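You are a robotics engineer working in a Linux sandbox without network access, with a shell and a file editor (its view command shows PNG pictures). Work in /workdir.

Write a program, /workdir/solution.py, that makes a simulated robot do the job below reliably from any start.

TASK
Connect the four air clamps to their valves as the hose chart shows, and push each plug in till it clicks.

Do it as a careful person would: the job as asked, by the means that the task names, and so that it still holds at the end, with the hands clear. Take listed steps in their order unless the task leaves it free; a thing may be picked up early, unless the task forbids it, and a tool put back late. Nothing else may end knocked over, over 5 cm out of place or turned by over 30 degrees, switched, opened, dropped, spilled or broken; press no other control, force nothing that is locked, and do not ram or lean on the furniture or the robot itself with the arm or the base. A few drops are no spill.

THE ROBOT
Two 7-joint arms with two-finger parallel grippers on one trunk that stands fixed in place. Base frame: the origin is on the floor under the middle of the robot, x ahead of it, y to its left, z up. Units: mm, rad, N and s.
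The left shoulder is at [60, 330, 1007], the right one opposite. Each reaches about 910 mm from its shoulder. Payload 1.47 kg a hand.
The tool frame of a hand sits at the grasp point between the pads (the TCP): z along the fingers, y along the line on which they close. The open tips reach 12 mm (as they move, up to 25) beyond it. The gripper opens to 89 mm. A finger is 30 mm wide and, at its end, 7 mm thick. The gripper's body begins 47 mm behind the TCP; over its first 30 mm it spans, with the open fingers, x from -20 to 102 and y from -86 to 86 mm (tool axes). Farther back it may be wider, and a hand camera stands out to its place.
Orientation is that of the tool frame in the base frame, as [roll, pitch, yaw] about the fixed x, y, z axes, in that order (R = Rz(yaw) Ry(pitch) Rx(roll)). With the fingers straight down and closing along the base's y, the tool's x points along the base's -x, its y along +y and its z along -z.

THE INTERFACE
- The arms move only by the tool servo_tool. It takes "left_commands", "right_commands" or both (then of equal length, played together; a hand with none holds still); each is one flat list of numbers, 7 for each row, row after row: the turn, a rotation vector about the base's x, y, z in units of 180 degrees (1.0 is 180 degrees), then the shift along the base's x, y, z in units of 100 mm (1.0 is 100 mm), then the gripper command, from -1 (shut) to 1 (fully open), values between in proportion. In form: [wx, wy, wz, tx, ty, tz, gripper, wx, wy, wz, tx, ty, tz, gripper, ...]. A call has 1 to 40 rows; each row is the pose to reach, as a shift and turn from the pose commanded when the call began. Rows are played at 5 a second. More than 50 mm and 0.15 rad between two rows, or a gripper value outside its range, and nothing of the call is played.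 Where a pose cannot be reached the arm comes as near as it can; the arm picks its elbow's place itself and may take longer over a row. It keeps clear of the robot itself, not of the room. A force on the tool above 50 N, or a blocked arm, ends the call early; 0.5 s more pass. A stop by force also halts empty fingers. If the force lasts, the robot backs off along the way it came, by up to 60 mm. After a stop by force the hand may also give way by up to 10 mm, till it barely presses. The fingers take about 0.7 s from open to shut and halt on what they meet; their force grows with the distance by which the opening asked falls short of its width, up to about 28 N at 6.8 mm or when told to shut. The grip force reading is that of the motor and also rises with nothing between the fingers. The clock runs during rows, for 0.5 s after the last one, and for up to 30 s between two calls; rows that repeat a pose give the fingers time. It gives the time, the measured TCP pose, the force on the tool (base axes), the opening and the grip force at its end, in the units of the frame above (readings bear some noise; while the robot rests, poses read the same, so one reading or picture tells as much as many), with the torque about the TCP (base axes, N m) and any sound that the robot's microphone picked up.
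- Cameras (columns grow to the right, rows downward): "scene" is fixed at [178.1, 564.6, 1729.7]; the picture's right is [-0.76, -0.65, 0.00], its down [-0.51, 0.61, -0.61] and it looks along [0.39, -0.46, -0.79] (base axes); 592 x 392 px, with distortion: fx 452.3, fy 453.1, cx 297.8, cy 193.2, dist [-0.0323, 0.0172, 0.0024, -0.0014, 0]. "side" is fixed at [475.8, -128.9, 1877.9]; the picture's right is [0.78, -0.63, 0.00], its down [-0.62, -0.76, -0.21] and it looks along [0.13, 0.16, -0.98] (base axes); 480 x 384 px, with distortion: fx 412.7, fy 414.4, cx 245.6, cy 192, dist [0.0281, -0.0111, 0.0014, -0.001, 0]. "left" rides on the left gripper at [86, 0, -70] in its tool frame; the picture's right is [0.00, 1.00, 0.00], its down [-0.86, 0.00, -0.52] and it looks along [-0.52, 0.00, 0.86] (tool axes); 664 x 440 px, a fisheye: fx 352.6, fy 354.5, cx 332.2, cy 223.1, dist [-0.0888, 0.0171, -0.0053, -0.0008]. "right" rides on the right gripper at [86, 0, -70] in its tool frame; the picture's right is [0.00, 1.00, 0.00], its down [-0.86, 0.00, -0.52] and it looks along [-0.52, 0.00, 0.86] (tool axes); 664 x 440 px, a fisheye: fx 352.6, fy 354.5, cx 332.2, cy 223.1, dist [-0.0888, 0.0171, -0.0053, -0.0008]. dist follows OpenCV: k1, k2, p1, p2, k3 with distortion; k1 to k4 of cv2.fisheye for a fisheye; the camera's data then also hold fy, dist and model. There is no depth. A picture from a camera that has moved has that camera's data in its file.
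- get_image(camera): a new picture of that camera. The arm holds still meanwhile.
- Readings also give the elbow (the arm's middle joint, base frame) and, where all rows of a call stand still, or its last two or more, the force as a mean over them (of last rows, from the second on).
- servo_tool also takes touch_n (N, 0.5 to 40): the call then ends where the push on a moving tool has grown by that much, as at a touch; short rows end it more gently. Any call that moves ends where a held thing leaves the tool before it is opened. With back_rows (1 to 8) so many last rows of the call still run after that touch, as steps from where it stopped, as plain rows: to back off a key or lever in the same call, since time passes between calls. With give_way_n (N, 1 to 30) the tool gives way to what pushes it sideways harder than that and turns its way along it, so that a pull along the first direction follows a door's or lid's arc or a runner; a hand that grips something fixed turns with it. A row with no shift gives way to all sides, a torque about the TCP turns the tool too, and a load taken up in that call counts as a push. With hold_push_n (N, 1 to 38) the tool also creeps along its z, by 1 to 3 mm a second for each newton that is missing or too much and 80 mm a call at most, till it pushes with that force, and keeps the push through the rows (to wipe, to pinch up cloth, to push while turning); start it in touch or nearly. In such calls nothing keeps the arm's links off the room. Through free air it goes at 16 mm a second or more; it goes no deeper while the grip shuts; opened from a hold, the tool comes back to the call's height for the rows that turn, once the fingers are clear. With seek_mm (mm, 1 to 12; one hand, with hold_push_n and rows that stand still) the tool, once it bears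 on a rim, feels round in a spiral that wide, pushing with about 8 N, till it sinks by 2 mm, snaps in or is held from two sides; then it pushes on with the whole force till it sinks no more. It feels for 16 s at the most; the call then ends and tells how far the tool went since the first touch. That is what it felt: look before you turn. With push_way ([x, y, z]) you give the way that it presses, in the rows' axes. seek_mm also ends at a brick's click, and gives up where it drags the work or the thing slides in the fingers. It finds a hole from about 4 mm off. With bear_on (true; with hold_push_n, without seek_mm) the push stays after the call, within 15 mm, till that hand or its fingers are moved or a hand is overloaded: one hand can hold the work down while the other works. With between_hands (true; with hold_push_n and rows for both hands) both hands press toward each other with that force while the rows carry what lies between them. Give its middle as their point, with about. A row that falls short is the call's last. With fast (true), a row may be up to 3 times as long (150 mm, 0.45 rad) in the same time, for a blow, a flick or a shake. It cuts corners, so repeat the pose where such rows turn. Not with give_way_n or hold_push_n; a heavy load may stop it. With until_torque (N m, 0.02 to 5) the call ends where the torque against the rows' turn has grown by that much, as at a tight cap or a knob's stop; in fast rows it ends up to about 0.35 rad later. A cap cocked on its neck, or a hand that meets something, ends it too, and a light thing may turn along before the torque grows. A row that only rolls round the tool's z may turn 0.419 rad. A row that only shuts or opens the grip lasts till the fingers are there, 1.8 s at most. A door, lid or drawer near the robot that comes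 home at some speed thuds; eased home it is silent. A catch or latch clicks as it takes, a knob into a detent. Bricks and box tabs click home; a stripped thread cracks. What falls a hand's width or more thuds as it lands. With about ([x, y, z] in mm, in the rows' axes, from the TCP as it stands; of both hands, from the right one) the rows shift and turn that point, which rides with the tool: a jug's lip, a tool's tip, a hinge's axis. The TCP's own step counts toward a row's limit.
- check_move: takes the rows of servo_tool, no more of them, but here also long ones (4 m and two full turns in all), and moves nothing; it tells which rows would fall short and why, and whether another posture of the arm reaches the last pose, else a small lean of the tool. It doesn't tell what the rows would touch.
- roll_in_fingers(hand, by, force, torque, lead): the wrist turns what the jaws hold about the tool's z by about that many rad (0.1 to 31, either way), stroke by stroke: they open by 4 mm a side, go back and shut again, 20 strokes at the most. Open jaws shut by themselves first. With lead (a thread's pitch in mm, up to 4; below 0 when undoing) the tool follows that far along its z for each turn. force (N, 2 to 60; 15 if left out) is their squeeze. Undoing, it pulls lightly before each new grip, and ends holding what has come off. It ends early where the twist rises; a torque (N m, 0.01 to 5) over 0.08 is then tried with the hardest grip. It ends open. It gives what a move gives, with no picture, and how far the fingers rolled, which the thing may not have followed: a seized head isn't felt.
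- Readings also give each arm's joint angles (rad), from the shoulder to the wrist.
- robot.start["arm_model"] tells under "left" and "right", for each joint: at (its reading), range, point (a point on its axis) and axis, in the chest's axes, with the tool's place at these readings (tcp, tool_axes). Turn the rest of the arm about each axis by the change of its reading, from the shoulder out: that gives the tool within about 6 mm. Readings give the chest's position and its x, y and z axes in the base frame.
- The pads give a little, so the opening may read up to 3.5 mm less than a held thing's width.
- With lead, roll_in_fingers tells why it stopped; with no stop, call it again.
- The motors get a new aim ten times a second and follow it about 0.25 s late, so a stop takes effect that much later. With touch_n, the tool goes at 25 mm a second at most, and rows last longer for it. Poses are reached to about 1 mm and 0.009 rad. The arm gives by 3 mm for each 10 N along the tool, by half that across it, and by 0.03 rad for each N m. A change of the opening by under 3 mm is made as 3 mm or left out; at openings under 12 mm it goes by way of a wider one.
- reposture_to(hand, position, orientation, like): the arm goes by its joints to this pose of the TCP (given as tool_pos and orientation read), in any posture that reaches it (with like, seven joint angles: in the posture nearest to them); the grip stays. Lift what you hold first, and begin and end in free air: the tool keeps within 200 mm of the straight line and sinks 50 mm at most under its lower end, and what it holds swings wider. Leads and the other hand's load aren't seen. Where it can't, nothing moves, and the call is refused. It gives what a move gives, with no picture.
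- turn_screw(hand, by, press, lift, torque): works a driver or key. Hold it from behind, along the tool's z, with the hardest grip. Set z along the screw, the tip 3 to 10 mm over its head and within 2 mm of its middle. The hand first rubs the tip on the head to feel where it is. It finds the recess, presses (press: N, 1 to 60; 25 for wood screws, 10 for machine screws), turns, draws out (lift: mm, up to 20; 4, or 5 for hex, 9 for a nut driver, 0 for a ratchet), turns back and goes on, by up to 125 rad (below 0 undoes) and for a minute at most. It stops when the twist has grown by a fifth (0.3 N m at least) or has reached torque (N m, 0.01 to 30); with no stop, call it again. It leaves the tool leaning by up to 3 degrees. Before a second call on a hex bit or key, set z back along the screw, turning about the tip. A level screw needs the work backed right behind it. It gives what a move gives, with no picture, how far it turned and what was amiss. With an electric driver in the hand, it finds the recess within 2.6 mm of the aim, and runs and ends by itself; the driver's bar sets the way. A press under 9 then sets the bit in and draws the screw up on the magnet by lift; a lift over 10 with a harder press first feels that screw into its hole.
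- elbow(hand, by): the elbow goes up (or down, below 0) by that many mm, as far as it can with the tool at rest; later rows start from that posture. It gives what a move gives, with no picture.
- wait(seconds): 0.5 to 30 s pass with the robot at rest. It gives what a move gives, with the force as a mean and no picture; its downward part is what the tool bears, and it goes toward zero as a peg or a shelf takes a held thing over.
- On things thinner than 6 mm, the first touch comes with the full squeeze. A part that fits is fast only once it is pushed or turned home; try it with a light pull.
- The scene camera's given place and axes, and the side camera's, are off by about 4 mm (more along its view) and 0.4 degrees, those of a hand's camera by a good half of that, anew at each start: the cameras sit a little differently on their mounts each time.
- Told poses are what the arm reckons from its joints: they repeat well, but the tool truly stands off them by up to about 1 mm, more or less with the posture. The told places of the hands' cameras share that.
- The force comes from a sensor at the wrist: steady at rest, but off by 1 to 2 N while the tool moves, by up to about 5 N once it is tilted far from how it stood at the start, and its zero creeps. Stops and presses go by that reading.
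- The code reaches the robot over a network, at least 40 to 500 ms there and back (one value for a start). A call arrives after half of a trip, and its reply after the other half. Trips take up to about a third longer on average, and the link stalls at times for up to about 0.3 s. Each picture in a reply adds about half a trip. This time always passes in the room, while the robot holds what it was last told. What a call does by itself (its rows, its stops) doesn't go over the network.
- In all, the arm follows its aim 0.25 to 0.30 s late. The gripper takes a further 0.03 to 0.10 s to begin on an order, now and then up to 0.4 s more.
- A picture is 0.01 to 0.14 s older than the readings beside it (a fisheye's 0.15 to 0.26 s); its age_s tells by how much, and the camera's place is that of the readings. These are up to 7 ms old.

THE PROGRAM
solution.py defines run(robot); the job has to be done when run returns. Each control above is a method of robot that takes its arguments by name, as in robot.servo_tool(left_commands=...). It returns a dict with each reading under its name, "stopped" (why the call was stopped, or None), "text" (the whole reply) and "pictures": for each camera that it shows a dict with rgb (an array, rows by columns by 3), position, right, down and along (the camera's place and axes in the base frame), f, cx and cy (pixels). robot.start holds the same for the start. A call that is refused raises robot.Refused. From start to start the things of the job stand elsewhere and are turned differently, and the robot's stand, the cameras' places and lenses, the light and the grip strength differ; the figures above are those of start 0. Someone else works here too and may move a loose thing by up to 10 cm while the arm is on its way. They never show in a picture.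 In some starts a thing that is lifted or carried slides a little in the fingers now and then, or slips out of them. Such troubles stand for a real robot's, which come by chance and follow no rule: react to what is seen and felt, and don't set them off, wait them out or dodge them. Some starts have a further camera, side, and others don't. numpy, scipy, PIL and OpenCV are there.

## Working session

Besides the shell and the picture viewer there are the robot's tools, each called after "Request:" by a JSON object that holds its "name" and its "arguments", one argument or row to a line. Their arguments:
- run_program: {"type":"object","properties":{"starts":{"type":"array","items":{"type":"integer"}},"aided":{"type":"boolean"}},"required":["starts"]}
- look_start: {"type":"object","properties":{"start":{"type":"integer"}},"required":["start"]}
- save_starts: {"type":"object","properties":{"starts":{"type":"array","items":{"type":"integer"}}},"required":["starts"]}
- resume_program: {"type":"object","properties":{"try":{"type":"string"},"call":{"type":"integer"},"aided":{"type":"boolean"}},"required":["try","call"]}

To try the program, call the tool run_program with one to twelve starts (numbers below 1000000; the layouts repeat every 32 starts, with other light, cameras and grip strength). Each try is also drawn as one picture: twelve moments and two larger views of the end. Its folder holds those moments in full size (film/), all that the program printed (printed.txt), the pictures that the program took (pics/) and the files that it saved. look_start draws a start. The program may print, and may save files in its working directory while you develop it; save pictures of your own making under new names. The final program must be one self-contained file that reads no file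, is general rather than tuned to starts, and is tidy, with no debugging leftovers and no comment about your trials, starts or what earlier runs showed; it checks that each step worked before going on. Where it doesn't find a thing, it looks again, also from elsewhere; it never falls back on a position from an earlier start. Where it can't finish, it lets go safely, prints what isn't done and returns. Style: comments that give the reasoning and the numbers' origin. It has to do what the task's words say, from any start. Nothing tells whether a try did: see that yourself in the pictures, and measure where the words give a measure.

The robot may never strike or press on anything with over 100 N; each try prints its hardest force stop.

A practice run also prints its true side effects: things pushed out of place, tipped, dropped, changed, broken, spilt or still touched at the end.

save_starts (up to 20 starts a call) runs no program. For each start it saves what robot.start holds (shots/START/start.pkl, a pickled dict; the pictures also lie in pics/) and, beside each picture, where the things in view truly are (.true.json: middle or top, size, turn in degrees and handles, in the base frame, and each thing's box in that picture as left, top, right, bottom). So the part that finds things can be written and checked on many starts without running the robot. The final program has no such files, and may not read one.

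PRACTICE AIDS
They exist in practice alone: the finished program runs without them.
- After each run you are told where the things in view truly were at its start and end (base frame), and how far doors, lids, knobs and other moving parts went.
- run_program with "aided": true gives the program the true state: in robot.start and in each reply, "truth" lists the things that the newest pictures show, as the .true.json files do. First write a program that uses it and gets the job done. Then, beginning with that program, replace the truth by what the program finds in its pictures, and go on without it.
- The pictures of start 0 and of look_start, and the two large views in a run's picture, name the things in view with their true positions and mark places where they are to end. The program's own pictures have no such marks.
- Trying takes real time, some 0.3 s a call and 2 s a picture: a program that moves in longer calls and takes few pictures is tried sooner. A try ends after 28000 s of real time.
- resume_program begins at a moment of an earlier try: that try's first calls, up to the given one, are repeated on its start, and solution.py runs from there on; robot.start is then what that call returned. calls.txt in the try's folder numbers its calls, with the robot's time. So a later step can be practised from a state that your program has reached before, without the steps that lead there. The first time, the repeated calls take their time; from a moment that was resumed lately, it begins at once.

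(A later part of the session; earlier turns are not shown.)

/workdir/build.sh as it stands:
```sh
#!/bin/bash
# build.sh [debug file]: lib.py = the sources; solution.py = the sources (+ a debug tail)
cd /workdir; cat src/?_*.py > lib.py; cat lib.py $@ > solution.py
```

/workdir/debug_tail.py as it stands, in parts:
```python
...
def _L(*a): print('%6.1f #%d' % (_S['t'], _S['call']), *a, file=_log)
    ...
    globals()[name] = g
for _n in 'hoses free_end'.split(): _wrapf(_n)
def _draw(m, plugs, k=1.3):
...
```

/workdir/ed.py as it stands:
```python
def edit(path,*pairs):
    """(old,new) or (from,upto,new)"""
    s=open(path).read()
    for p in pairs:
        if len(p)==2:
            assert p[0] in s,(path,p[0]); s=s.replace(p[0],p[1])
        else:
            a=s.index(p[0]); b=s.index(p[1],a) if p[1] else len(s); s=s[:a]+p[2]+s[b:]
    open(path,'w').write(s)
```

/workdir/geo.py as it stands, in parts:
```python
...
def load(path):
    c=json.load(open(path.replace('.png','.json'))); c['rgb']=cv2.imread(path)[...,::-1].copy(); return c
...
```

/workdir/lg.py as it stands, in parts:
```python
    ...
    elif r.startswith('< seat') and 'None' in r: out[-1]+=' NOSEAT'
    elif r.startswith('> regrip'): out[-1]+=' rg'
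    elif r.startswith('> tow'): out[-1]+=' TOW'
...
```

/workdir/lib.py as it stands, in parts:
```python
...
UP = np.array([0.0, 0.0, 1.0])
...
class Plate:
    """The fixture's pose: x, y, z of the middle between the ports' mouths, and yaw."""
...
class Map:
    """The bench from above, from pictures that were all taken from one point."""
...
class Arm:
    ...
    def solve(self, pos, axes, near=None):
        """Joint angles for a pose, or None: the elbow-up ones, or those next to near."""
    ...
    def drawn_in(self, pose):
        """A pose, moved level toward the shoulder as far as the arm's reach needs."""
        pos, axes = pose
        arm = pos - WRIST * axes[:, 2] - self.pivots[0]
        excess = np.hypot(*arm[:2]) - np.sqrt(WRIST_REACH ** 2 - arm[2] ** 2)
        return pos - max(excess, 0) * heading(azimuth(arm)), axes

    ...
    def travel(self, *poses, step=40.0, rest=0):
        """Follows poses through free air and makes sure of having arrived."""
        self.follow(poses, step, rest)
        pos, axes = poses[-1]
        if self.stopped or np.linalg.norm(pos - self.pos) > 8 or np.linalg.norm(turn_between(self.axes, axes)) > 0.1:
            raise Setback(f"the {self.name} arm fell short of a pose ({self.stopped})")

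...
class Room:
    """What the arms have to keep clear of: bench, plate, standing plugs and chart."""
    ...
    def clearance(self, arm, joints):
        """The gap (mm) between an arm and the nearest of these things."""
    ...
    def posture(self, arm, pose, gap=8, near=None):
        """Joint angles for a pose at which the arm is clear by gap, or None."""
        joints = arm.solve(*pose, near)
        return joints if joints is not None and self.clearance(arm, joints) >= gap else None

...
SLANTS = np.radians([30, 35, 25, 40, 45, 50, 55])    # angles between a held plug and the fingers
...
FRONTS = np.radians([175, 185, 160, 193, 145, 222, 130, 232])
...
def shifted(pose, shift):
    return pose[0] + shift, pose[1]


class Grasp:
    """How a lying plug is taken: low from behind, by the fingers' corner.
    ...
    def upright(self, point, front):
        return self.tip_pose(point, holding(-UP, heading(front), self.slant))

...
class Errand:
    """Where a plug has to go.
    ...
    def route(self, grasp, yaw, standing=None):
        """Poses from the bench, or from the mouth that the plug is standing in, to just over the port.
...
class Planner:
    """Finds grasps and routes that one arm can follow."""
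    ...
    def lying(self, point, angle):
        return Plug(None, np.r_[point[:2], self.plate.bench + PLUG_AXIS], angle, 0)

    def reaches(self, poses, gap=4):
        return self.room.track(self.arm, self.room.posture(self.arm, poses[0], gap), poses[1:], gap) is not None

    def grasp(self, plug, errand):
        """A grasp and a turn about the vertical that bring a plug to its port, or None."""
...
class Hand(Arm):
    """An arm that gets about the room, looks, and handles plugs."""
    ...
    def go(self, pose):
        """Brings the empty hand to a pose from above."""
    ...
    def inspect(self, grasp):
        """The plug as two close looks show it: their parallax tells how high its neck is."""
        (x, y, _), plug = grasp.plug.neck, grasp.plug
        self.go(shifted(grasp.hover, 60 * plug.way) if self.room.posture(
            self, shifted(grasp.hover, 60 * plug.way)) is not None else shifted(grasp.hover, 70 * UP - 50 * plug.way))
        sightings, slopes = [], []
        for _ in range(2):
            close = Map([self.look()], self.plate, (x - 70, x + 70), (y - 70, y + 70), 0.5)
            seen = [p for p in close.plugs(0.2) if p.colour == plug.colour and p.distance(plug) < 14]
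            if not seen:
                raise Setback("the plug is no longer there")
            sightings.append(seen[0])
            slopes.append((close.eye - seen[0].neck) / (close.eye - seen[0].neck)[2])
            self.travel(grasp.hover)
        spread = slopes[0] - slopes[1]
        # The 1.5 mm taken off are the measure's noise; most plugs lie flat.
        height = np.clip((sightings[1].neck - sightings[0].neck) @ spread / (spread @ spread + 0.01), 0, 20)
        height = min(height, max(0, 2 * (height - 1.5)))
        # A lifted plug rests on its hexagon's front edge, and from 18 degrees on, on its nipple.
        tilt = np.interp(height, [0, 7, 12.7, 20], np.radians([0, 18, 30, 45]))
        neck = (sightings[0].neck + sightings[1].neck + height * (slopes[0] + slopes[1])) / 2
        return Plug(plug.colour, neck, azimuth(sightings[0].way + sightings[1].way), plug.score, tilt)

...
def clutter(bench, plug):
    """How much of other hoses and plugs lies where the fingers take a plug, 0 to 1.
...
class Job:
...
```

View /workdir/v/a.png

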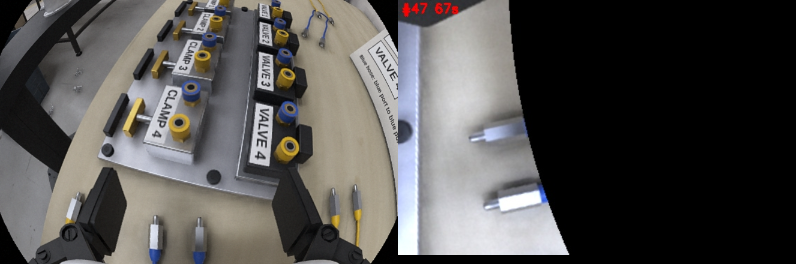

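```bash
cd /workdir; python3 - <<'E'
from ed import edit
edit('src/h_hand.py',
('        self.go(shifted(grasp.hover, 60','            close = Map(','''        sightings, slopes = [], []
        for move, aside in ((self.go, 30), (self.travel, -30)):
            move(self.drawn_in(shifted(grasp.hover, aside * plug.side + 10 * UP)))
'''),
('''            self.travel(grasp.hover)
        spread''','''        spread'''))
edit('debug_tail.py',("for _n in 'hoses free_end'.split()","""_br = Job.bring
def _bring(j, h, b, p, e):
    _L('clutter %.2f' % clutter(b, p)); return _br(j, h, b, p, e)
Job.bring = _bring
for _n in 'hoses free_end'.split()"""))
edit('lg.py',("    elif r.startswith('> regrip')","    elif r.startswith('clutter') and float(r[8:])>0.15 and r[8:] not in out[-1]: out[-1]+=' c'+r[8:]\n    elif r.startswith('> regrip')"))
E
./build.sh debug_tail.py; cat > t14.py <<'E'
from lib import *; import pickle
np.set_printoptions(precision=2,suppress=True)
class Rb: start=pickle.load(open('shots/0/start.pkl','rb'))
room=Room(); H={n:Hand(Rb,n,room) for n in ('left','right')}
C=lambda k,c:('clamp',k-1,{'b':'blue','y':'yellow'}[c]); V=lambda k,c:('valve',k-1,{'b':'blue','y':'yellow'}[c])
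for h,cy,p,o,i,f in (('right',-20,(686,-308,-104),C(4,'b'),V(2,'b'),[]),('right',-20,(654,-342,-115),C(4,'y'),V(2,'y'),[C(4,'b'),V(2,'b')]),('left',-20,(731,232,100),V(1,'y'),C(2,'y'),[C(1,'b'),C(1,'y')]),('right',-70,(617,-423,-91),C(4,'b'),V(2,'b'),[]),('right',-70,(682,-400,-46),C(4,'b'),V(2,'b'),[])):
    h=H[h]; pl=h.plate=room.plate=Plate([668.5,cy,794,0]); room.bench=pl.bench; room.filled=set(f+[o]); P=Planner(h,room)
    plug=P.lying(np.array(p[:2]),np.radians(p[2])); e=Errand(h,i,o); r=P.grasp(plug,e); print(p,r and (np.degrees(r[0].slant),np.degrees(r[1])+p[2]))
    if r: continue
    for s in sorted(SLANTS):
        g=Grasp(plug,s,pl.bench); q=h.solve(*g.pose); q0=h.solve(*g.hover)
        out=''
        if q is not None and q0 is not None:
          for fr in -h.side*FRONTS[:6]:
            yaw=fr-plug.angle; qq=q; n=0
            for pose in e.route(g,yaw):
                qq=room.posture(h,pose,4,qq)
                if qq is None: break
                n+=1
            out+=' %d/%d%s'%(n,len(e.route(g,yaw)),'-D'[P.reaches([g.upright(e.mouth-13.5*UP,fr)])])
        print('  %.0f'%np.degrees(s),q,None if q is None else round(room.clearance(h,q)),out)
E
python3 t14.py
```

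```text
(686, -308, -104) None
  25 None None 
  30 None None 
  35 [ 0.49  1.42 -0.56  0.61 -0.26  1.66  2.1 ] 20 
  40 [ 0.52  1.29 -0.54  0.84 -0.24  1.52  2.11] 30 
  45 [ 0.52  1.2  -0.52  0.97 -0.21  1.42  2.11] 32  19/19- 19/19- 18/18- 19/19- 18/18- 16/20-
  50 [ 0.51  1.12 -0.49  1.07 -0.18  1.34  2.09] 35  19/19- 19/19- 18/18- 19/19- 18/18- 17/20-
  55 [ 0.49  1.06 -0.48  1.16 -0.14  1.26  2.07] 36  18/19- 18/19- 17/18- 18/19- 17/18- 17/20-
(654, -342, -115) None
  25 None None 
  30 None None 
  35 [ 0.46  1.35 -0.53  0.74 -0.24  1.71  2.21] 27 
  40 [ 0.48  1.23 -0.52  0.93 -0.2   1.57  2.21] 30  19/19- 19/19- 18/18- 20/20- 18/18- 17/22-
  45 [ 0.48  1.14 -0.51  1.07 -0.18  1.46  2.21] 32  19/19- 19/19- 18/18- 20/20- 18/18- 16/21-
  50 [ 0.48  1.06 -0.5   1.18 -0.15  1.37  2.2 ] 35  19/19- 19/19- 18/18- 20/20- 18/18- 16/21-
  55 [ 0.47  0.99 -0.48  1.27 -0.12  1.28  2.17] 36  18/19- 18/19- 17/18- 19/20- 17/18- 16/21-
(731, 232, 100) None
  25 None None 
  30 None None 
  35 None None 
  40 None None 
  45 None None 
  50 None None 
  55 None None 
(617, -423, -91) (np.float64(29.999999999999996), np.float64(175.0))
(682, -400, -46) (np.float64(29.999999999999996), np.float64(175.0))
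```

```bash
cd /workdir && ls && wc -l src/*.py debug_tail.py lg.py && cat src/a_geo.py src/b_plate.py
```

```text
base.py
build.sh
dbg.py
debug_tail.py
ed.py
exp1.py
exp2.py
geo.py
kin.py
lg.py
lg.sh
lib.py
mont.py
old
pics
rr.py
runs
shots
show.sh
solution.py
src
start0
t1.py
t10.py
t11.py
t12.py
t13.py
t14.py
t2.py
t3.py
t4.py
t5.py
t6.py
t7.py
t8.py
t9.py
up.py
v
   96 src/a_geo.py
  108 src/b_plate.py
  198 src/c_bench.py
  162 src/e_arm.py
   56 src/f_room.py
  218 src/g_plan.py
  297 src/h_hand.py
  178 src/i_job.py
   83 debug_tail.py
   32 lg.py
 1428 total
import itertools

import cv2
import numpy as np
from scipy.optimize import least_squares, linear_sum_assignment
from scipy.spatial.transform import Rotation

UP = np.array([0.0, 0.0, 1.0])
COLOURS = ("blue", "yellow")


def unit(v):
    v = np.asarray(v, float)
    return v / np.linalg.norm(v)


def heading(angle):
    return np.array([np.cos(angle), np.sin(angle), 0.0])


def azimuth(v):
    return np.arctan2(v[1], v[0])


def wrap(angle):
    return (angle + np.pi) % (2 * np.pi) - np.pi


def turn(rotvec):
    return Rotation.from_rotvec(rotvec).as_matrix()


def turn_between(a, b):
    """The rotation vector that takes orientation a to orientation b."""
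    return Rotation.from_matrix(b @ a.T).as_rotvec()


def frame(z, x):
    """Tool axes with the given z and with x as near to the given one as can be."""
    z = unit(z)
    x = unit(x - z * np.dot(x, z))
    return np.stack([x, np.cross(z, x), z], 1)


def ramp(value, low, high):
    return np.clip((value - low) / (high - low), 0, 1)


def lookup(image, uv):
    """Bilinear samples of an image at columns and rows uv, zero outside it."""
    flat = uv.reshape(-1, 2).astype(np.float32)
    count = len(flat)
    # cv2.remap takes no side over 32767, so the list is folded into rows.
    flat = np.pad(flat, ((0, -count % 256), (0, 0))).reshape(-1, 256, 2)
    values = cv2.remap(image, flat, None, cv2.INTER_LINEAR)
    return values.reshape((-1,) + image.shape[2:])[:count].reshape(uv.shape[:-1] + image.shape[2:])


class View:
    """A picture of a hand's fisheye camera, with the camera's pose."""

    def __init__(self, picture, mount=np.zeros(6)):
        self.picture = picture
        self.rgb = np.asarray(picture["rgb"], np.float32)
        self.grey = self.rgb.mean(2)
        self.remount(mount)

    def remount(self, mount):
        """Corrects the told pose by a turn and a shift in the camera's own axes."""
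        axes = np.array([self.picture[k] for k in ("right", "down", "along")], float).T
        self.pos = np.array(self.picture["position"], float) + axes @ mount[3:]
        self.axes = axes @ turn(mount[:3])

    def project(self, points):
        d = (points - self.pos) @ self.axes
        r = np.hypot(d[..., 0], d[..., 1]) + 1e-9
        t = np.minimum(np.arctan2(r, d[..., 2]), 1.5)
        k, t2 = self.picture["dist"], t * t
        scale = t * (1 + t2 * (k[0] + t2 * (k[1] + t2 * (k[2] + t2 * k[3])))) / r
        return np.stack([self.picture["f"] * d[..., 0] * scale + self.picture["cx"],
                         self.picture["fy"] * d[..., 1] * scale + self.picture["cy"]], -1)

    def sample(self, image, points):
        return lookup(image, self.project(points))


class Grid:
    """A level raster in the base frame; rows run along x and columns along y."""

    def __init__(self, x, y, z, step=1.0):
        self.origin, self.step = np.array([x[0], y[0]], float), step
        xs, ys = np.meshgrid(np.arange(*x, step), np.arange(*y, step), indexing="ij")
        self.points = np.stack([xs, ys, np.full_like(xs, z)], -1)

    def sample(self, image, points):
        return lookup(image, ((points[..., :2] - self.origin) / self.step)[..., ::-1])


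# ---------------------------------------------------------------- the plate

# The fixture, measured from pictures (mm): two rows of four blocks, each block
# with a blue port on the left and a yellow one on the right.
ROW_X = {"clamp": -43.5, "valve": 43.5}
BLOCK_PITCH, PORT_PITCH = 80.0, 36.0
PORTS = [(row, block, colour) for row in ROW_X for block in range(4) for colour in COLOURS]
PORT_LAYOUT = np.array([[ROW_X[row], (1.5 - block) * BLOCK_PITCH + (0.5 - COLOURS.index(colour)) * PORT_PITCH, 0]
                        for row, block, colour in PORTS])
PORT_HEIGHT = 53.0          # a collar's top over the bench
BENCH_GUESS = 740.0         # a usual bench height; only the first search uses it
SPOKES = np.array([heading(a) for a in np.arange(12) * np.pi / 6])


class Plate:
    """The fixture's pose: x, y, z of the middle between the ports' mouths, and yaw."""

    def __init__(self, pose):
        self.centre, self.axes = np.array(pose[:3]), turn(UP * pose[3])
        self.bench = pose[2] - PORT_HEIGHT
        self.mouths = self.centre + PORT_LAYOUT @ self.axes.T

    def mouth(self, port):
        return self.mouths[PORTS.index(port)]

    def local(self, points):
        return (points - self.centre) @ self.axes


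def hole_scores(view, points):
    """How much each point looks like an open port's middle, 0 to 1.

    The hole is a dark disc of 2.8 mm radius in a brass ring, and has to be
    darker than that ring nearly all round, which print and shadows are not.
    """
    middle = view.sample(view.grey, points[..., None, :] + 1.2 * SPOKES[::3]).mean(-1)
    ring = view.sample(view.grey, points[..., None, :] + 4.3 * SPOKES)
    ring = np.sort(ring, -1)[..., 1]
    return np.clip((ring - middle) / (ring + 15), 0, 1)


def warmth(rgb):
    """Red against blue, -1 (blue) to 1 (yellow); shadow and light hardly change it."""
    return (rgb[..., 0] - rgb[..., 2]) / (rgb[..., 0] + rgb[..., 2] + 10)


def search_plate(view):
    """A rough pose of the plate from one picture, or None."""
    grid = Grid((400, 1000), (-450, 450), BENCH_GUESS + PORT_HEIGHT, 1.5)
    holes = hole_scores(view, grid.points)
    collars = view.sample(warmth(view.rgb), grid.points[..., None, :] + 6.3 * SPOKES[::2]).mean(-1)
    # Spreading the peaks by 6 mm allows for the camera's error and the guessed height.
    maps = {colour: cv2.dilate((holes * ramp(sign * collars, 0.05, 0.25)).astype(np.float32), np.ones((9, 9)))
            for colour, sign in zip(COLOURS, (-1, 1))}
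    best = (0, None)
    for yaw in np.radians(np.arange(-30, 31, 1.5)):
        votes = sum(np.roll(maps[port[2]], -np.rint(offset[:2] / grid.step).astype(int), (0, 1))
                    for port, offset in zip(PORTS, PORT_LAYOUT @ turn(UP * yaw).T))
        votes = cv2.blur(votes, (5, 5))
        peak = np.unravel_index(votes.argmax(), votes.shape)
        best = max(best, (votes[peak], (*grid.points[peak], yaw)), key=lambda b: b[0])
    # An open port scores about 0.5, so this asks for half of the sixteen.
    return np.array(best[1]) if best[0] > 4 else None


def spot_holes(view, plate, reach):
    """Indices and pixels of the open ports that show within reach (mm) of their place."""
    patch = Grid((-reach, reach + 0.1), (-reach, reach + 0.1), 0, 0.5).points.reshape(-1, 3)
    disc = Grid((-4, 4.1), (-4, 4.1), 0, 0.25).points.reshape(-1, 3)
    disc = disc[np.linalg.norm(disc, axis=1) <= 4]
    indices, pixels = [], []
    for index, mouth in enumerate(plate.mouths):
        scores = hole_scores(view, mouth + patch)
        if scores.max() < 0.25:
            continue
        middle = mouth + patch[scores.argmax()]
        for _ in range(3):
            grey = view.sample(view.grey, middle + disc)
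            dark = np.maximum((grey.min() + np.percentile(grey, 75)) / 2 - grey, 0) + 1e-6
            middle = middle + dark @ disc / dark.sum()
        indices.append(index)
        pixels.append(view.project(middle))
    return indices, np.reshape(pixels, (-1, 2))


def fit_plate(views, pose):
    """Fits the plate's pose and the camera's mounting error to the ports in several views.

    Returns the plate, the mount and how many holes agree with them.
    """
    # The mount's spread is the robot's stated one: 0.25 degrees and 2 mm, more along the view.
    spread = np.array([0.004, 0.004, 0.004, 2.0, 2.0, 4.0])
    x = np.r_[pose, np.zeros(6)]
    for reach in (9, 3):
        seen = [spot_holes(view, Plate(x), reach) for view in views]

        def errors(x):
            mouths, parts = Plate(x).mouths, []
            for view, (indices, pixels) in zip(views, seen):
                view.remount(x[4:])
                parts.append((view.project(mouths[indices]) - pixels).ravel())
            return np.r_[np.concatenate(parts), x[4:] / spread]

        x = least_squares(errors, x, loss="soft_l1", x_scale=np.r_[1, 1, 1, 0.004, spread]).x
        misses = np.linalg.norm(errors(x)[:-6].reshape(-1, 2), axis=1)
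    return Plate(x), x[4:], int((misses < 2).sum())
```

```bash
cd /workdir && cat src/c_bench.py src/e_arm.py
```

```text
# ------------------------------------------------- plugs and hoses on the bench

# A plug, measured from pictures (mm). Lengths count from its neck, where the
# coloured boot meets the steel hexagon; the nipple is the last 9 mm.
PLUG_TIP, PLUG_HEX, PLUG_BOOT = 32.0, 23.0, 12.0
PLUG_AXIS = 5.5             # a lying plug's axis over the bench
HOSE_LENGTH = 345.0         # from boot to boot
HOSE_STEP = 5.0             # hoses are traced in steps of this length


class Plug:
    """A plug that lies on the bench; its hose may lift its boot, which tilts it nose down."""

    def __init__(self, colour, neck, angle, score, tilt=0.0):
        self.colour, self.neck, self.angle, self.score, self.tilt = colour, neck, angle, score, tilt
        self.way, self.side = np.cos(tilt) * heading(angle) - np.sin(tilt) * UP, heading(angle + np.pi / 2)
        self.top = np.cross(self.way, self.side)

    def at(self, along, across=0.0):
        return self.neck + np.multiply.outer(along, self.way) + np.multiply.outer(across, self.side)

    def distance(self, other):
        """How far the two ends lie from those of another plug, on average."""
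        ends = np.array([-PLUG_BOOT, PLUG_TIP])
        return np.linalg.norm(self.at(ends) - other.at(ends), axis=1).mean()


def lattice(along, across):
    return np.array(list(itertools.product(along, across)), float)


BOOT_SPOTS = np.r_[lattice((-2.5, -4.5, -6.5), (-3, 0, 3)), lattice((-9,), (-2, 2))]
HEX_SPOTS = lattice(np.arange(3, 22, 3), (-3.5, 0, 3.5))
FLANK_SPOTS = lattice(np.arange(3, 22, 3), (-10, 10))
TAIL_SPOTS = lattice((-12, -15, -18), (0,))


class Map:
    """The bench from above, from pictures that were all taken from one point."""

    def __init__(self, views, plate, x, y, step=1.0):
        self.plate, self.eye, self.traces = plate, views[0].pos, {}
        self.grid = Grid(x, y, plate.bench + PLUG_AXIS, step)
        # The plate hides the bench under its base and, seen aslant, behind its blocks.
        self.on_plate = False
        for height, margin in ((0, 0), (PORT_HEIGHT, 12)):
            share = height / (self.eye[2] - plate.bench)
            local = plate.local(self.grid.points + share * (self.eye - self.grid.points))
            self.on_plate |= (np.abs(local[..., 0] + 33) < 108 - margin) & (np.abs(local[..., 1]) < 170 - margin)
        rgb = np.zeros(local.shape, np.float32)
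        quality = np.zeros(local.shape[:2])
        for view in views:
            uv = view.project(self.grid.points)
            colours, margin = lookup(view.rgb, uv), self.margin(uv, len(views) > 1)
            # Most of what is in view is bench; dividing by it takes out the colour cast.
            lit = (margin > 0) & ~self.on_plate & (colours.sum(-1) > 150)
            if lit.any():
                better = margin > quality
                rgb[better] = (150 * colours / np.median(colours[lit], 0))[better]
                quality = np.maximum(quality, margin)
        # Against the bench, steel reads -0.12, a blue boot -0.55 and a yellow one 0.6.
        self.rgb, self.tint = rgb, warmth(rgb)
        self.colour = {"blue": ramp(-self.tint, 0.16, 0.45), "yellow": ramp(self.tint, 0.05, 0.45)}
        soft = cv2.GaussianBlur(self.tint, (0, 0), 0.7 / step)
        self.steel = ramp(-soft, 0.03, 0.08) * (1 - ramp(-soft, 0.18, 0.26))
        self.bare = (np.abs(soft) < 0.08) & (rgb.mean(-1) > 70)
        self.room = self.room_without([])

    def room_without(self, points):
        """Each place's distance to the nearest thing, leaving out what lies along the points."""
        bare = self.bare.astype(np.uint8)
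        for point in points:
            row, column = np.rint((point - self.grid.origin) / self.grid.step).astype(int).tolist()
            cv2.circle(bare, (column, row), int(10 / self.grid.step), 1, -1)
        return self.grid.step * cv2.distanceTransform(bare * ~self.on_plate, cv2.DIST_L2, 5)

    @staticmethod
    def margin(uv, fingers_open):
        """Pixels to the picture's rim, its dark corners or the open fingers."""
        u, v = np.abs(uv[..., 0] - 332), uv[..., 1]
        margin = np.minimum(np.minimum(v, 420 - v), 325 - np.hypot(u, v - 223))
        return np.minimum(margin, np.maximum(265 - v, 105 - u)) if fingers_open else margin

    def spots(self, image, poses, spots):
        """The image's mean over spots in a plug's own axes, for poses (x, y, angle)."""
        cos, sin = np.cos(poses[..., 2:]), np.sin(poses[..., 2:])
        points = np.stack([poses[..., :1] + cos * spots[:, 0] - sin * spots[:, 1],
                           poses[..., 1:2] + sin * spots[:, 0] + cos * spots[:, 1]], -1)
        return self.grid.sample(image, points).mean(-1)

    def plug_scores(self, colour, poses):
        paint = self.colour[colour]
        # The blurred edge of a blue hose has steel's tint, hence no paint on the hexagon.
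        steel = self.spots(self.steel, poses, HEX_SPOTS) - self.spots(paint, poses, HEX_SPOTS)
        return (self.spots(paint, poses, BOOT_SPOTS) * steel
                * (1 - 0.8 * self.spots(self.steel, poses, FLANK_SPOTS))
                * (0.7 + 0.3 * self.spots(paint, poses, TAIL_SPOTS)))

    def settle(self, colour, pose):
        """Refines a plug's pose: centred across it, and along it on the boot's face."""
        paint = self.colour[colour]
        # Other hoses are left out, so that one beside the plug doesn't draw the fit.
        steel = ramp(-self.tint, 0.02, 0.09) * (1 - np.maximum(*self.colour.values()))
        hexagon, boot = np.arange(4, 23, 2), np.arange(-10, -1, 2)
        for size in (1.0, 0.5, 0.25, 0.12):
            poses = pose + np.array(list(itertools.product(range(-2, 3), repeat=3))) * size * [0.8, 0.8, 0.05]
            fit = (self.spots(paint, poses, lattice(np.arange(-2.5, 0, 0.5), range(-3, 4)))
                   - self.spots(paint, poses, lattice(np.arange(0.5, 3, 0.5), range(-3, 4))))
            for across in range(9):
                weight = 0.5 * np.cos(across * np.pi / 11)
                fit += weight * (1.5 * self.spots(steel, poses, lattice(hexagon, (-across, across)))
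                                 + 0.7 * self.spots(paint, poses, lattice(boot, (-0.8 * across, 0.8 * across)))
                                 + 0.3 * self.spots(steel, poses, lattice((26, 28), (-0.5 * across, 0.5 * across))))
            pose = poses[fit.argmax()]
        neck = np.array([pose[0], pose[1], self.plate.bench + PLUG_AXIS])
        # The boot's face is seen at its top, 4.5 mm over the axis: take out that parallax.
        sight, way = self.eye - neck, heading(pose[2])
        return neck + way * 4.5 * (sight @ way) / sight[2], wrap(pose[2])

    def plugs(self, least=0.25):
        """The plugs on the bench, the clearest first."""
        offsets = np.array(list(itertools.product((-2, 0, 2), (-2, 0, 2), np.arange(0, 2 * np.pi, 0.1))))
        offsets[:, :2] += 4.5 * np.stack([np.cos(offsets[:, 2]), np.sin(offsets[:, 2])], 1)
        found = []
        for colour in COLOURS:
            # Boots are the places where the colour is wider than a hose.
            wide = cv2.GaussianBlur(self.colour[colour], (0, 0), 3 / self.grid.step)
            window = np.ones((int(5 / self.grid.step),) * 2)
            peaks = (wide > 0.4) & (wide == cv2.dilate(wide, window)) & ~self.on_plate
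            for x, y, _ in self.grid.points[peaks]:
                poses = offsets + [x, y, 0]
                scores = self.plug_scores(colour, poses)
                if scores.max() > least:
                    found.append((scores.max(), colour, poses[scores.argmax()]))
        plugs = []
        for score, colour, pose in sorted(found, key=lambda f: -f[0]):
            middle = pose[:2] + 10 * heading(pose[2])[:2]
            if all(np.linalg.norm(plug.at(10)[:2] - middle) > 10 for plug in plugs):
                plugs.append(Plug(colour, *self.settle(colour, pose), score))
        return plugs

    def trace(self, plug):
        """Follows the hose from a plug's boot, by a beam search that favours gentle bends.

        For each step, gives the paths that were kept (cheapest first), their headings and their costs.
        A step over bare bench costs 1.
        """
        if plug in self.traces:
            return self.traces[plug]
        own = cv2.GaussianBlur(self.colour[plug.colour], (0, 0), 1.0)
        # Where the other colour crosses, the hose may well run underneath.
        cover = self.colour[COLOURS[1 - COLOURS.index(plug.colour)]]
        cover = ramp(cv2.dilate(cover, np.ones((3, 3))), 0, 0.5)
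        hose = np.maximum(0.85 * ramp(own, 0.02, 0.35) + 0.15 * own, 0.6 * cover)
        bends = np.radians([0, -4, 4, -9, 9, -15, 15, -22, 22, -31, 31])
        paths = plug.at(-PLUG_BOOT)[None, None, :2]
        angles, costs, last_bends = np.array([plug.angle + np.pi]), np.zeros(1), np.zeros(1)
        steps = self.traces[plug] = [(paths, angles, costs)]
        for _ in range(int(1.2 * HOSE_LENGTH / HOSE_STEP)):
            new_angles = angles[:, None] + bends
            strides = HOSE_STEP * np.stack([np.cos(new_angles), np.sin(new_angles)], -1)
            points = paths[:, -1:] + strides
            new_costs = (costs[:, None] + 1 - self.grid.sample(hose, points) + 1.5 * bends ** 2
                         + 1.5 * (bends - last_bends[:, None]) ** 2).ravel()
            order = np.argsort(new_costs)
            cells = np.rint(np.c_[points.reshape(-1, 2) / 2, new_angles.ravel() / 0.15]) @ [1, 2048, 2048 ** 2]
            keep = order[np.sort(np.unique(cells[order], return_index=True)[1])[:250]]
            paths = np.concatenate([paths[keep // len(bends)], points.reshape(-1, 1, 2)[keep]], 1)
            angles, costs, last_bends = new_angles.ravel()[keep], new_costs[keep], bends[keep % len(bends)]
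            steps.append((paths, angles, costs))
        return steps

    def course(self, plug):
        """The likeliest course of a plug's hose, to a little past its middle."""
        return self.trace(plug)[int(0.6 * HOSE_LENGTH / HOSE_STEP)][0][0]

    def pair_cost(self, a, b):
        """How badly two plugs do as the two ends of one hose: about 5 if they are, 25 or more if not."""
        cost = 25
        for one, other in ((a, b), (b, a)):
            for count, (paths, angles, costs) in enumerate(self.trace(one)):
                near = ((np.linalg.norm(paths[:, -1] - other.at(-PLUG_BOOT)[:2], axis=1) < HOSE_STEP)
                        & (np.cos(angles - other.angle) > 0.6))
                cost = min(cost, costs.min(initial=25, where=near) + abs(count * HOSE_STEP - HOSE_LENGTH) / 12)
        # A hose that nobody has touched lies folded, its plugs side by side.
        offset = b.neck - a.neck
        folded = abs(offset @ a.way) < 14 and 28 < abs(offset @ a.side) < 48 and a.way @ b.way > 0.9
        return cost + (0 if folded else 6)

    def anchor_cost(self, plug, mouth):
        """Likewise for a plug's hose leading to the plug that stands in a port."""
        sight = mouth + 50 * UP - self.eye
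        seen = (self.eye + sight * (self.plate.bench - self.eye[2]) / sight[2])[:2]
        # The hose arches toward the camera there, so it only has to come near.
        return min(costs.min(initial=25, where=np.linalg.norm(paths[:, -1] - seen, axis=1) < 70)
                   for paths, _, costs in self.trace(plug)[25:])


# ------------------------------------------------------------------ the arms

FULL_OPENING = 89.0
FINGER_TIP = 24.7           # the nearly shut fingers' ends lie this far beyond the TCP
FINGER_HALF = 15.0          # half a finger's width
WRIST = 247.0               # the wrist lies this far behind the TCP
WRIST_REACH = 685.0         # and works well up to this far from the shoulder
CAMERA_AT = np.array([86.0, 0.0, -70.0])
CAMERA_TILT = 0.543         # the camera looks this far (rad) from the tool's z toward its -x
ELBOW_UP = np.array([0.6, 0.6, -0.3, 1.6, 0.0, 1.0, 0.0])   # the posture that all others are sought near
# Balls (x, y, z, radius in tool axes) that cover the hand behind its fingers, and the camera.
HAND_BALLS = np.array([(0, -28, -30, 18), (0, 28, -30, 18), (0, -50, -60, 22), (0, 50, -60, 22),
                       (0, 0, -70, 30), (0, -28, -100, 36), (0, 28, -100, 36), (0, 0, -150, 42),
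                       (0, 0, -200, 46), (0, 0, -250, 50), (94, 0, -83, 22), (62, 0, -115, 14)], float)


class Setback(Exception):
    """A step did not work out; the job goes on from a fresh look."""


def aimed(eye, target, top):
    """The tool pose that puts the camera at eye, with the picture's top toward top."""
    axes = frame(target - eye, top) @ turn([0, CAMERA_TILT, 0])
    return eye - axes @ CAMERA_AT, axes


class Arm:
    """One arm: its kinematics, its last readings and its moves."""

    def __init__(self, robot, name):
        self.robot, self.name, self.side = robot, name, 1 if name == "left" else -1
        start = robot.start
        model, chest = start["arm_model"][name], np.array(start["chest axes"], float).T
        self.rest, self.limits = np.array(model["at"]), np.array(model["range"])
        self.pivots = np.array(model["point"]) @ chest.T + start["chest position"]
        self.spindles = np.array([unit(chest @ a) for a in model["axis"]])
        self.crosses = np.array([np.cross(np.eye(3), a) for a in self.spindles])
        self.rest_pos = chest @ model["tcp"] + start["chest position"]
        self.rest_axes = Rotation.from_matrix(chest @ np.array(model["tool_axes"]).T).as_matrix()
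        self.opening = FULL_OPENING
        self.mount = np.zeros(6)
        self.plate = None
        self.sounds = []
        self.note(start)

    def note(self, reply):
        self.pos = np.array(reply[self.name + "_tool_pos"], float)
        self.axes = Rotation.from_euler("xyz", reply[self.name + "_orientation"]).as_matrix()
        self.force = np.array(reply[self.name + "_force"], float)
        self.joints = np.array(reply[self.name + "_joint angles"], float)
        self.width, self.stopped = reply[self.name + "_width"], reply["stopped"]
        if reply.get("heard"):
            self.sounds.append(str(reply["heard"]))

    def heard(self, sound):
        return any(sound in text for text in self.sounds)

    def forward(self, joints):
        """The tool's position and axes, and each joint's point and axis."""
        change = (joints - self.rest)[:, None, None]
        turns = np.eye(3) + np.sin(change) * self.crosses + (1 - np.cos(change)) * self.crosses @ self.crosses
        axes, shift, pivots, spindles = np.eye(3), np.zeros(3), np.zeros((7, 3)), np.zeros((7, 3))
        for i in range(7):
            pivots[i], spindles[i] = axes @ self.pivots[i] + shift, axes @ self.spindles[i]
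            axes = axes @ turns[i]
            shift = pivots[i] - axes @ self.pivots[i]
        return axes @ self.rest_pos + shift, axes @ self.rest_axes, pivots, spindles

    def solve(self, pos, axes, near=None):
        """Joint angles for a pose, or None: the elbow-up ones, or those next to near."""
        if np.linalg.norm(pos - WRIST * axes[:, 2] - self.pivots[0]) > WRIST_REACH + 35:
            return None
        low, high = self.limits[:, 0] + 0.08, self.limits[:, 1] - 0.08
        low[3] = 0.55       # the elbow stays bent: stretched out, the arm cannot steer its tool
        joints = (ELBOW_UP if near is None else near).copy()
        for count in range(50):
            here, here_axes, pivots, spindles = self.forward(joints)
            error = np.r_[(pos - here) / 300, turn_between(here_axes, axes)]
            if np.abs(error).max() < 2e-3 and (near is not None or count > 10):
                joints[6] = wrap(joints[6]) if near is None else joints[6]
                return joints if low[6] < joints[6] < high[6] else None
            jacobian = np.vstack([np.cross(spindles, here - pivots).T / 300, spindles.T])
            for _ in range(2):
                inverse = jacobian.T @ np.linalg.inv(jacobian @ jacobian.T + 1e-3 * np.eye(6))
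                step = inverse @ error
                if near is None and count < 30:
                    step += 0.3 * (np.eye(7) - inverse @ jacobian)[:, :6] @ (ELBOW_UP - joints)[:6]
                stuck = np.r_[(((joints <= low) & (step < 0)) | ((joints >= high) & (step > 0)))[:6], False]
                if not stuck.any():
                    break
                jacobian[:, stuck] = 0
            joints += step / max(1, np.abs(step).max() / 0.4)
            joints[:6] = np.clip(joints, low, high)[:6]
        return None

    def drawn_in(self, pose):
        """A pose, moved level toward the shoulder as far as the arm's reach needs."""
        pos, axes = pose
        arm = pos - WRIST * axes[:, 2] - self.pivots[0]
        excess = np.hypot(*arm[:2]) - np.sqrt(WRIST_REACH ** 2 - arm[2] ** 2)
        return pos - max(excess, 0) * heading(azimuth(arm)), axes

    def balls(self, joints):
        """Centres and radii of balls that cover the hand, the wrist and the forearm."""
        pos, axes, pivots, _ = self.forward(joints)
        forearm = np.linspace(pivots[3], pivots[5], 5)
        return np.r_[pos + HAND_BALLS[:, :3] @ axes.T, forearm], np.r_[HAND_BALLS[:, 3], [60] * 5]

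    def send(self, rows, **options):
        """Plays rows of (turn, shift) from the pose last commanded."""
        grip = float(np.clip(2 * self.opening / FULL_OPENING - 1, -1, 1))
        numbers = [float(v) for spin, shift in rows for v in (*spin / np.pi, *shift / 100, grip)]
        self.note(self.robot.servo_tool(**{self.name + "_commands": numbers}, **options))

    def follow(self, poses, step=40.0, rest=0, **options):
        """Goes through poses in straight lines, in rows of at most step mm and 0.13 rad.

        The last row is repeated rest times, for the arm to settle.
        """
        waypoints, (pos, axes) = [], (self.pos, self.axes)
        for next_pos, next_axes in poses:
            spin = turn_between(axes, next_axes)
            count = int(max(np.linalg.norm(next_pos - pos) / step, np.linalg.norm(spin) / 0.13)) + 1
            waypoints += [(pos + (next_pos - pos) * k / count, turn(spin * k / count) @ axes)
                          for k in range(1, count + 1)]
            pos, axes = next_pos, next_axes
        waypoints += waypoints[-1:] * rest
        for first in range(0, len(waypoints), 40):
            self.send([(turn_between(self.axes, a), p - self.pos) for p, a in waypoints[first:first + 40]], **options)
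            if self.stopped:
                break

    def travel(self, *poses, step=40.0, rest=0):
        """Follows poses through free air and makes sure of having arrived."""
        self.follow(poses, step, rest)
        pos, axes = poses[-1]
        if self.stopped or np.linalg.norm(pos - self.pos) > 8 or np.linalg.norm(turn_between(self.axes, axes)) > 0.1:
            raise Setback(f"the {self.name} arm fell short of a pose ({self.stopped})")

    def swing(self, joints):
        """Goes to a posture by the joints."""
        pos, axes, _, _ = self.forward(joints)
        try:
            self.note(self.robot.reposture_to(
                hand=self.name, position=pos.tolist(), like=joints.tolist(),
                orientation=Rotation.from_matrix(axes).as_euler("xyz").tolist()))
        except self.robot.Refused as refusal:
            raise Setback(f"the {self.name} arm was refused a posture ({refusal})")
        if self.stopped:
            raise Setback(f"the {self.name} arm was stopped ({self.stopped})")

    def set_opening(self, opening):
        self.opening = opening
        if abs(self.width - opening) > 1.5:
            self.send([(np.zeros(3), np.zeros(3))] * 2)

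    def look(self):
        # A picture is up to 0.26 s old, so the hand has to stand still before it.
        self.note(self.robot.wait(seconds=0.5))
        return View(self.robot.get_image(camera=self.name)["pictures"][self.name], self.mount)
```

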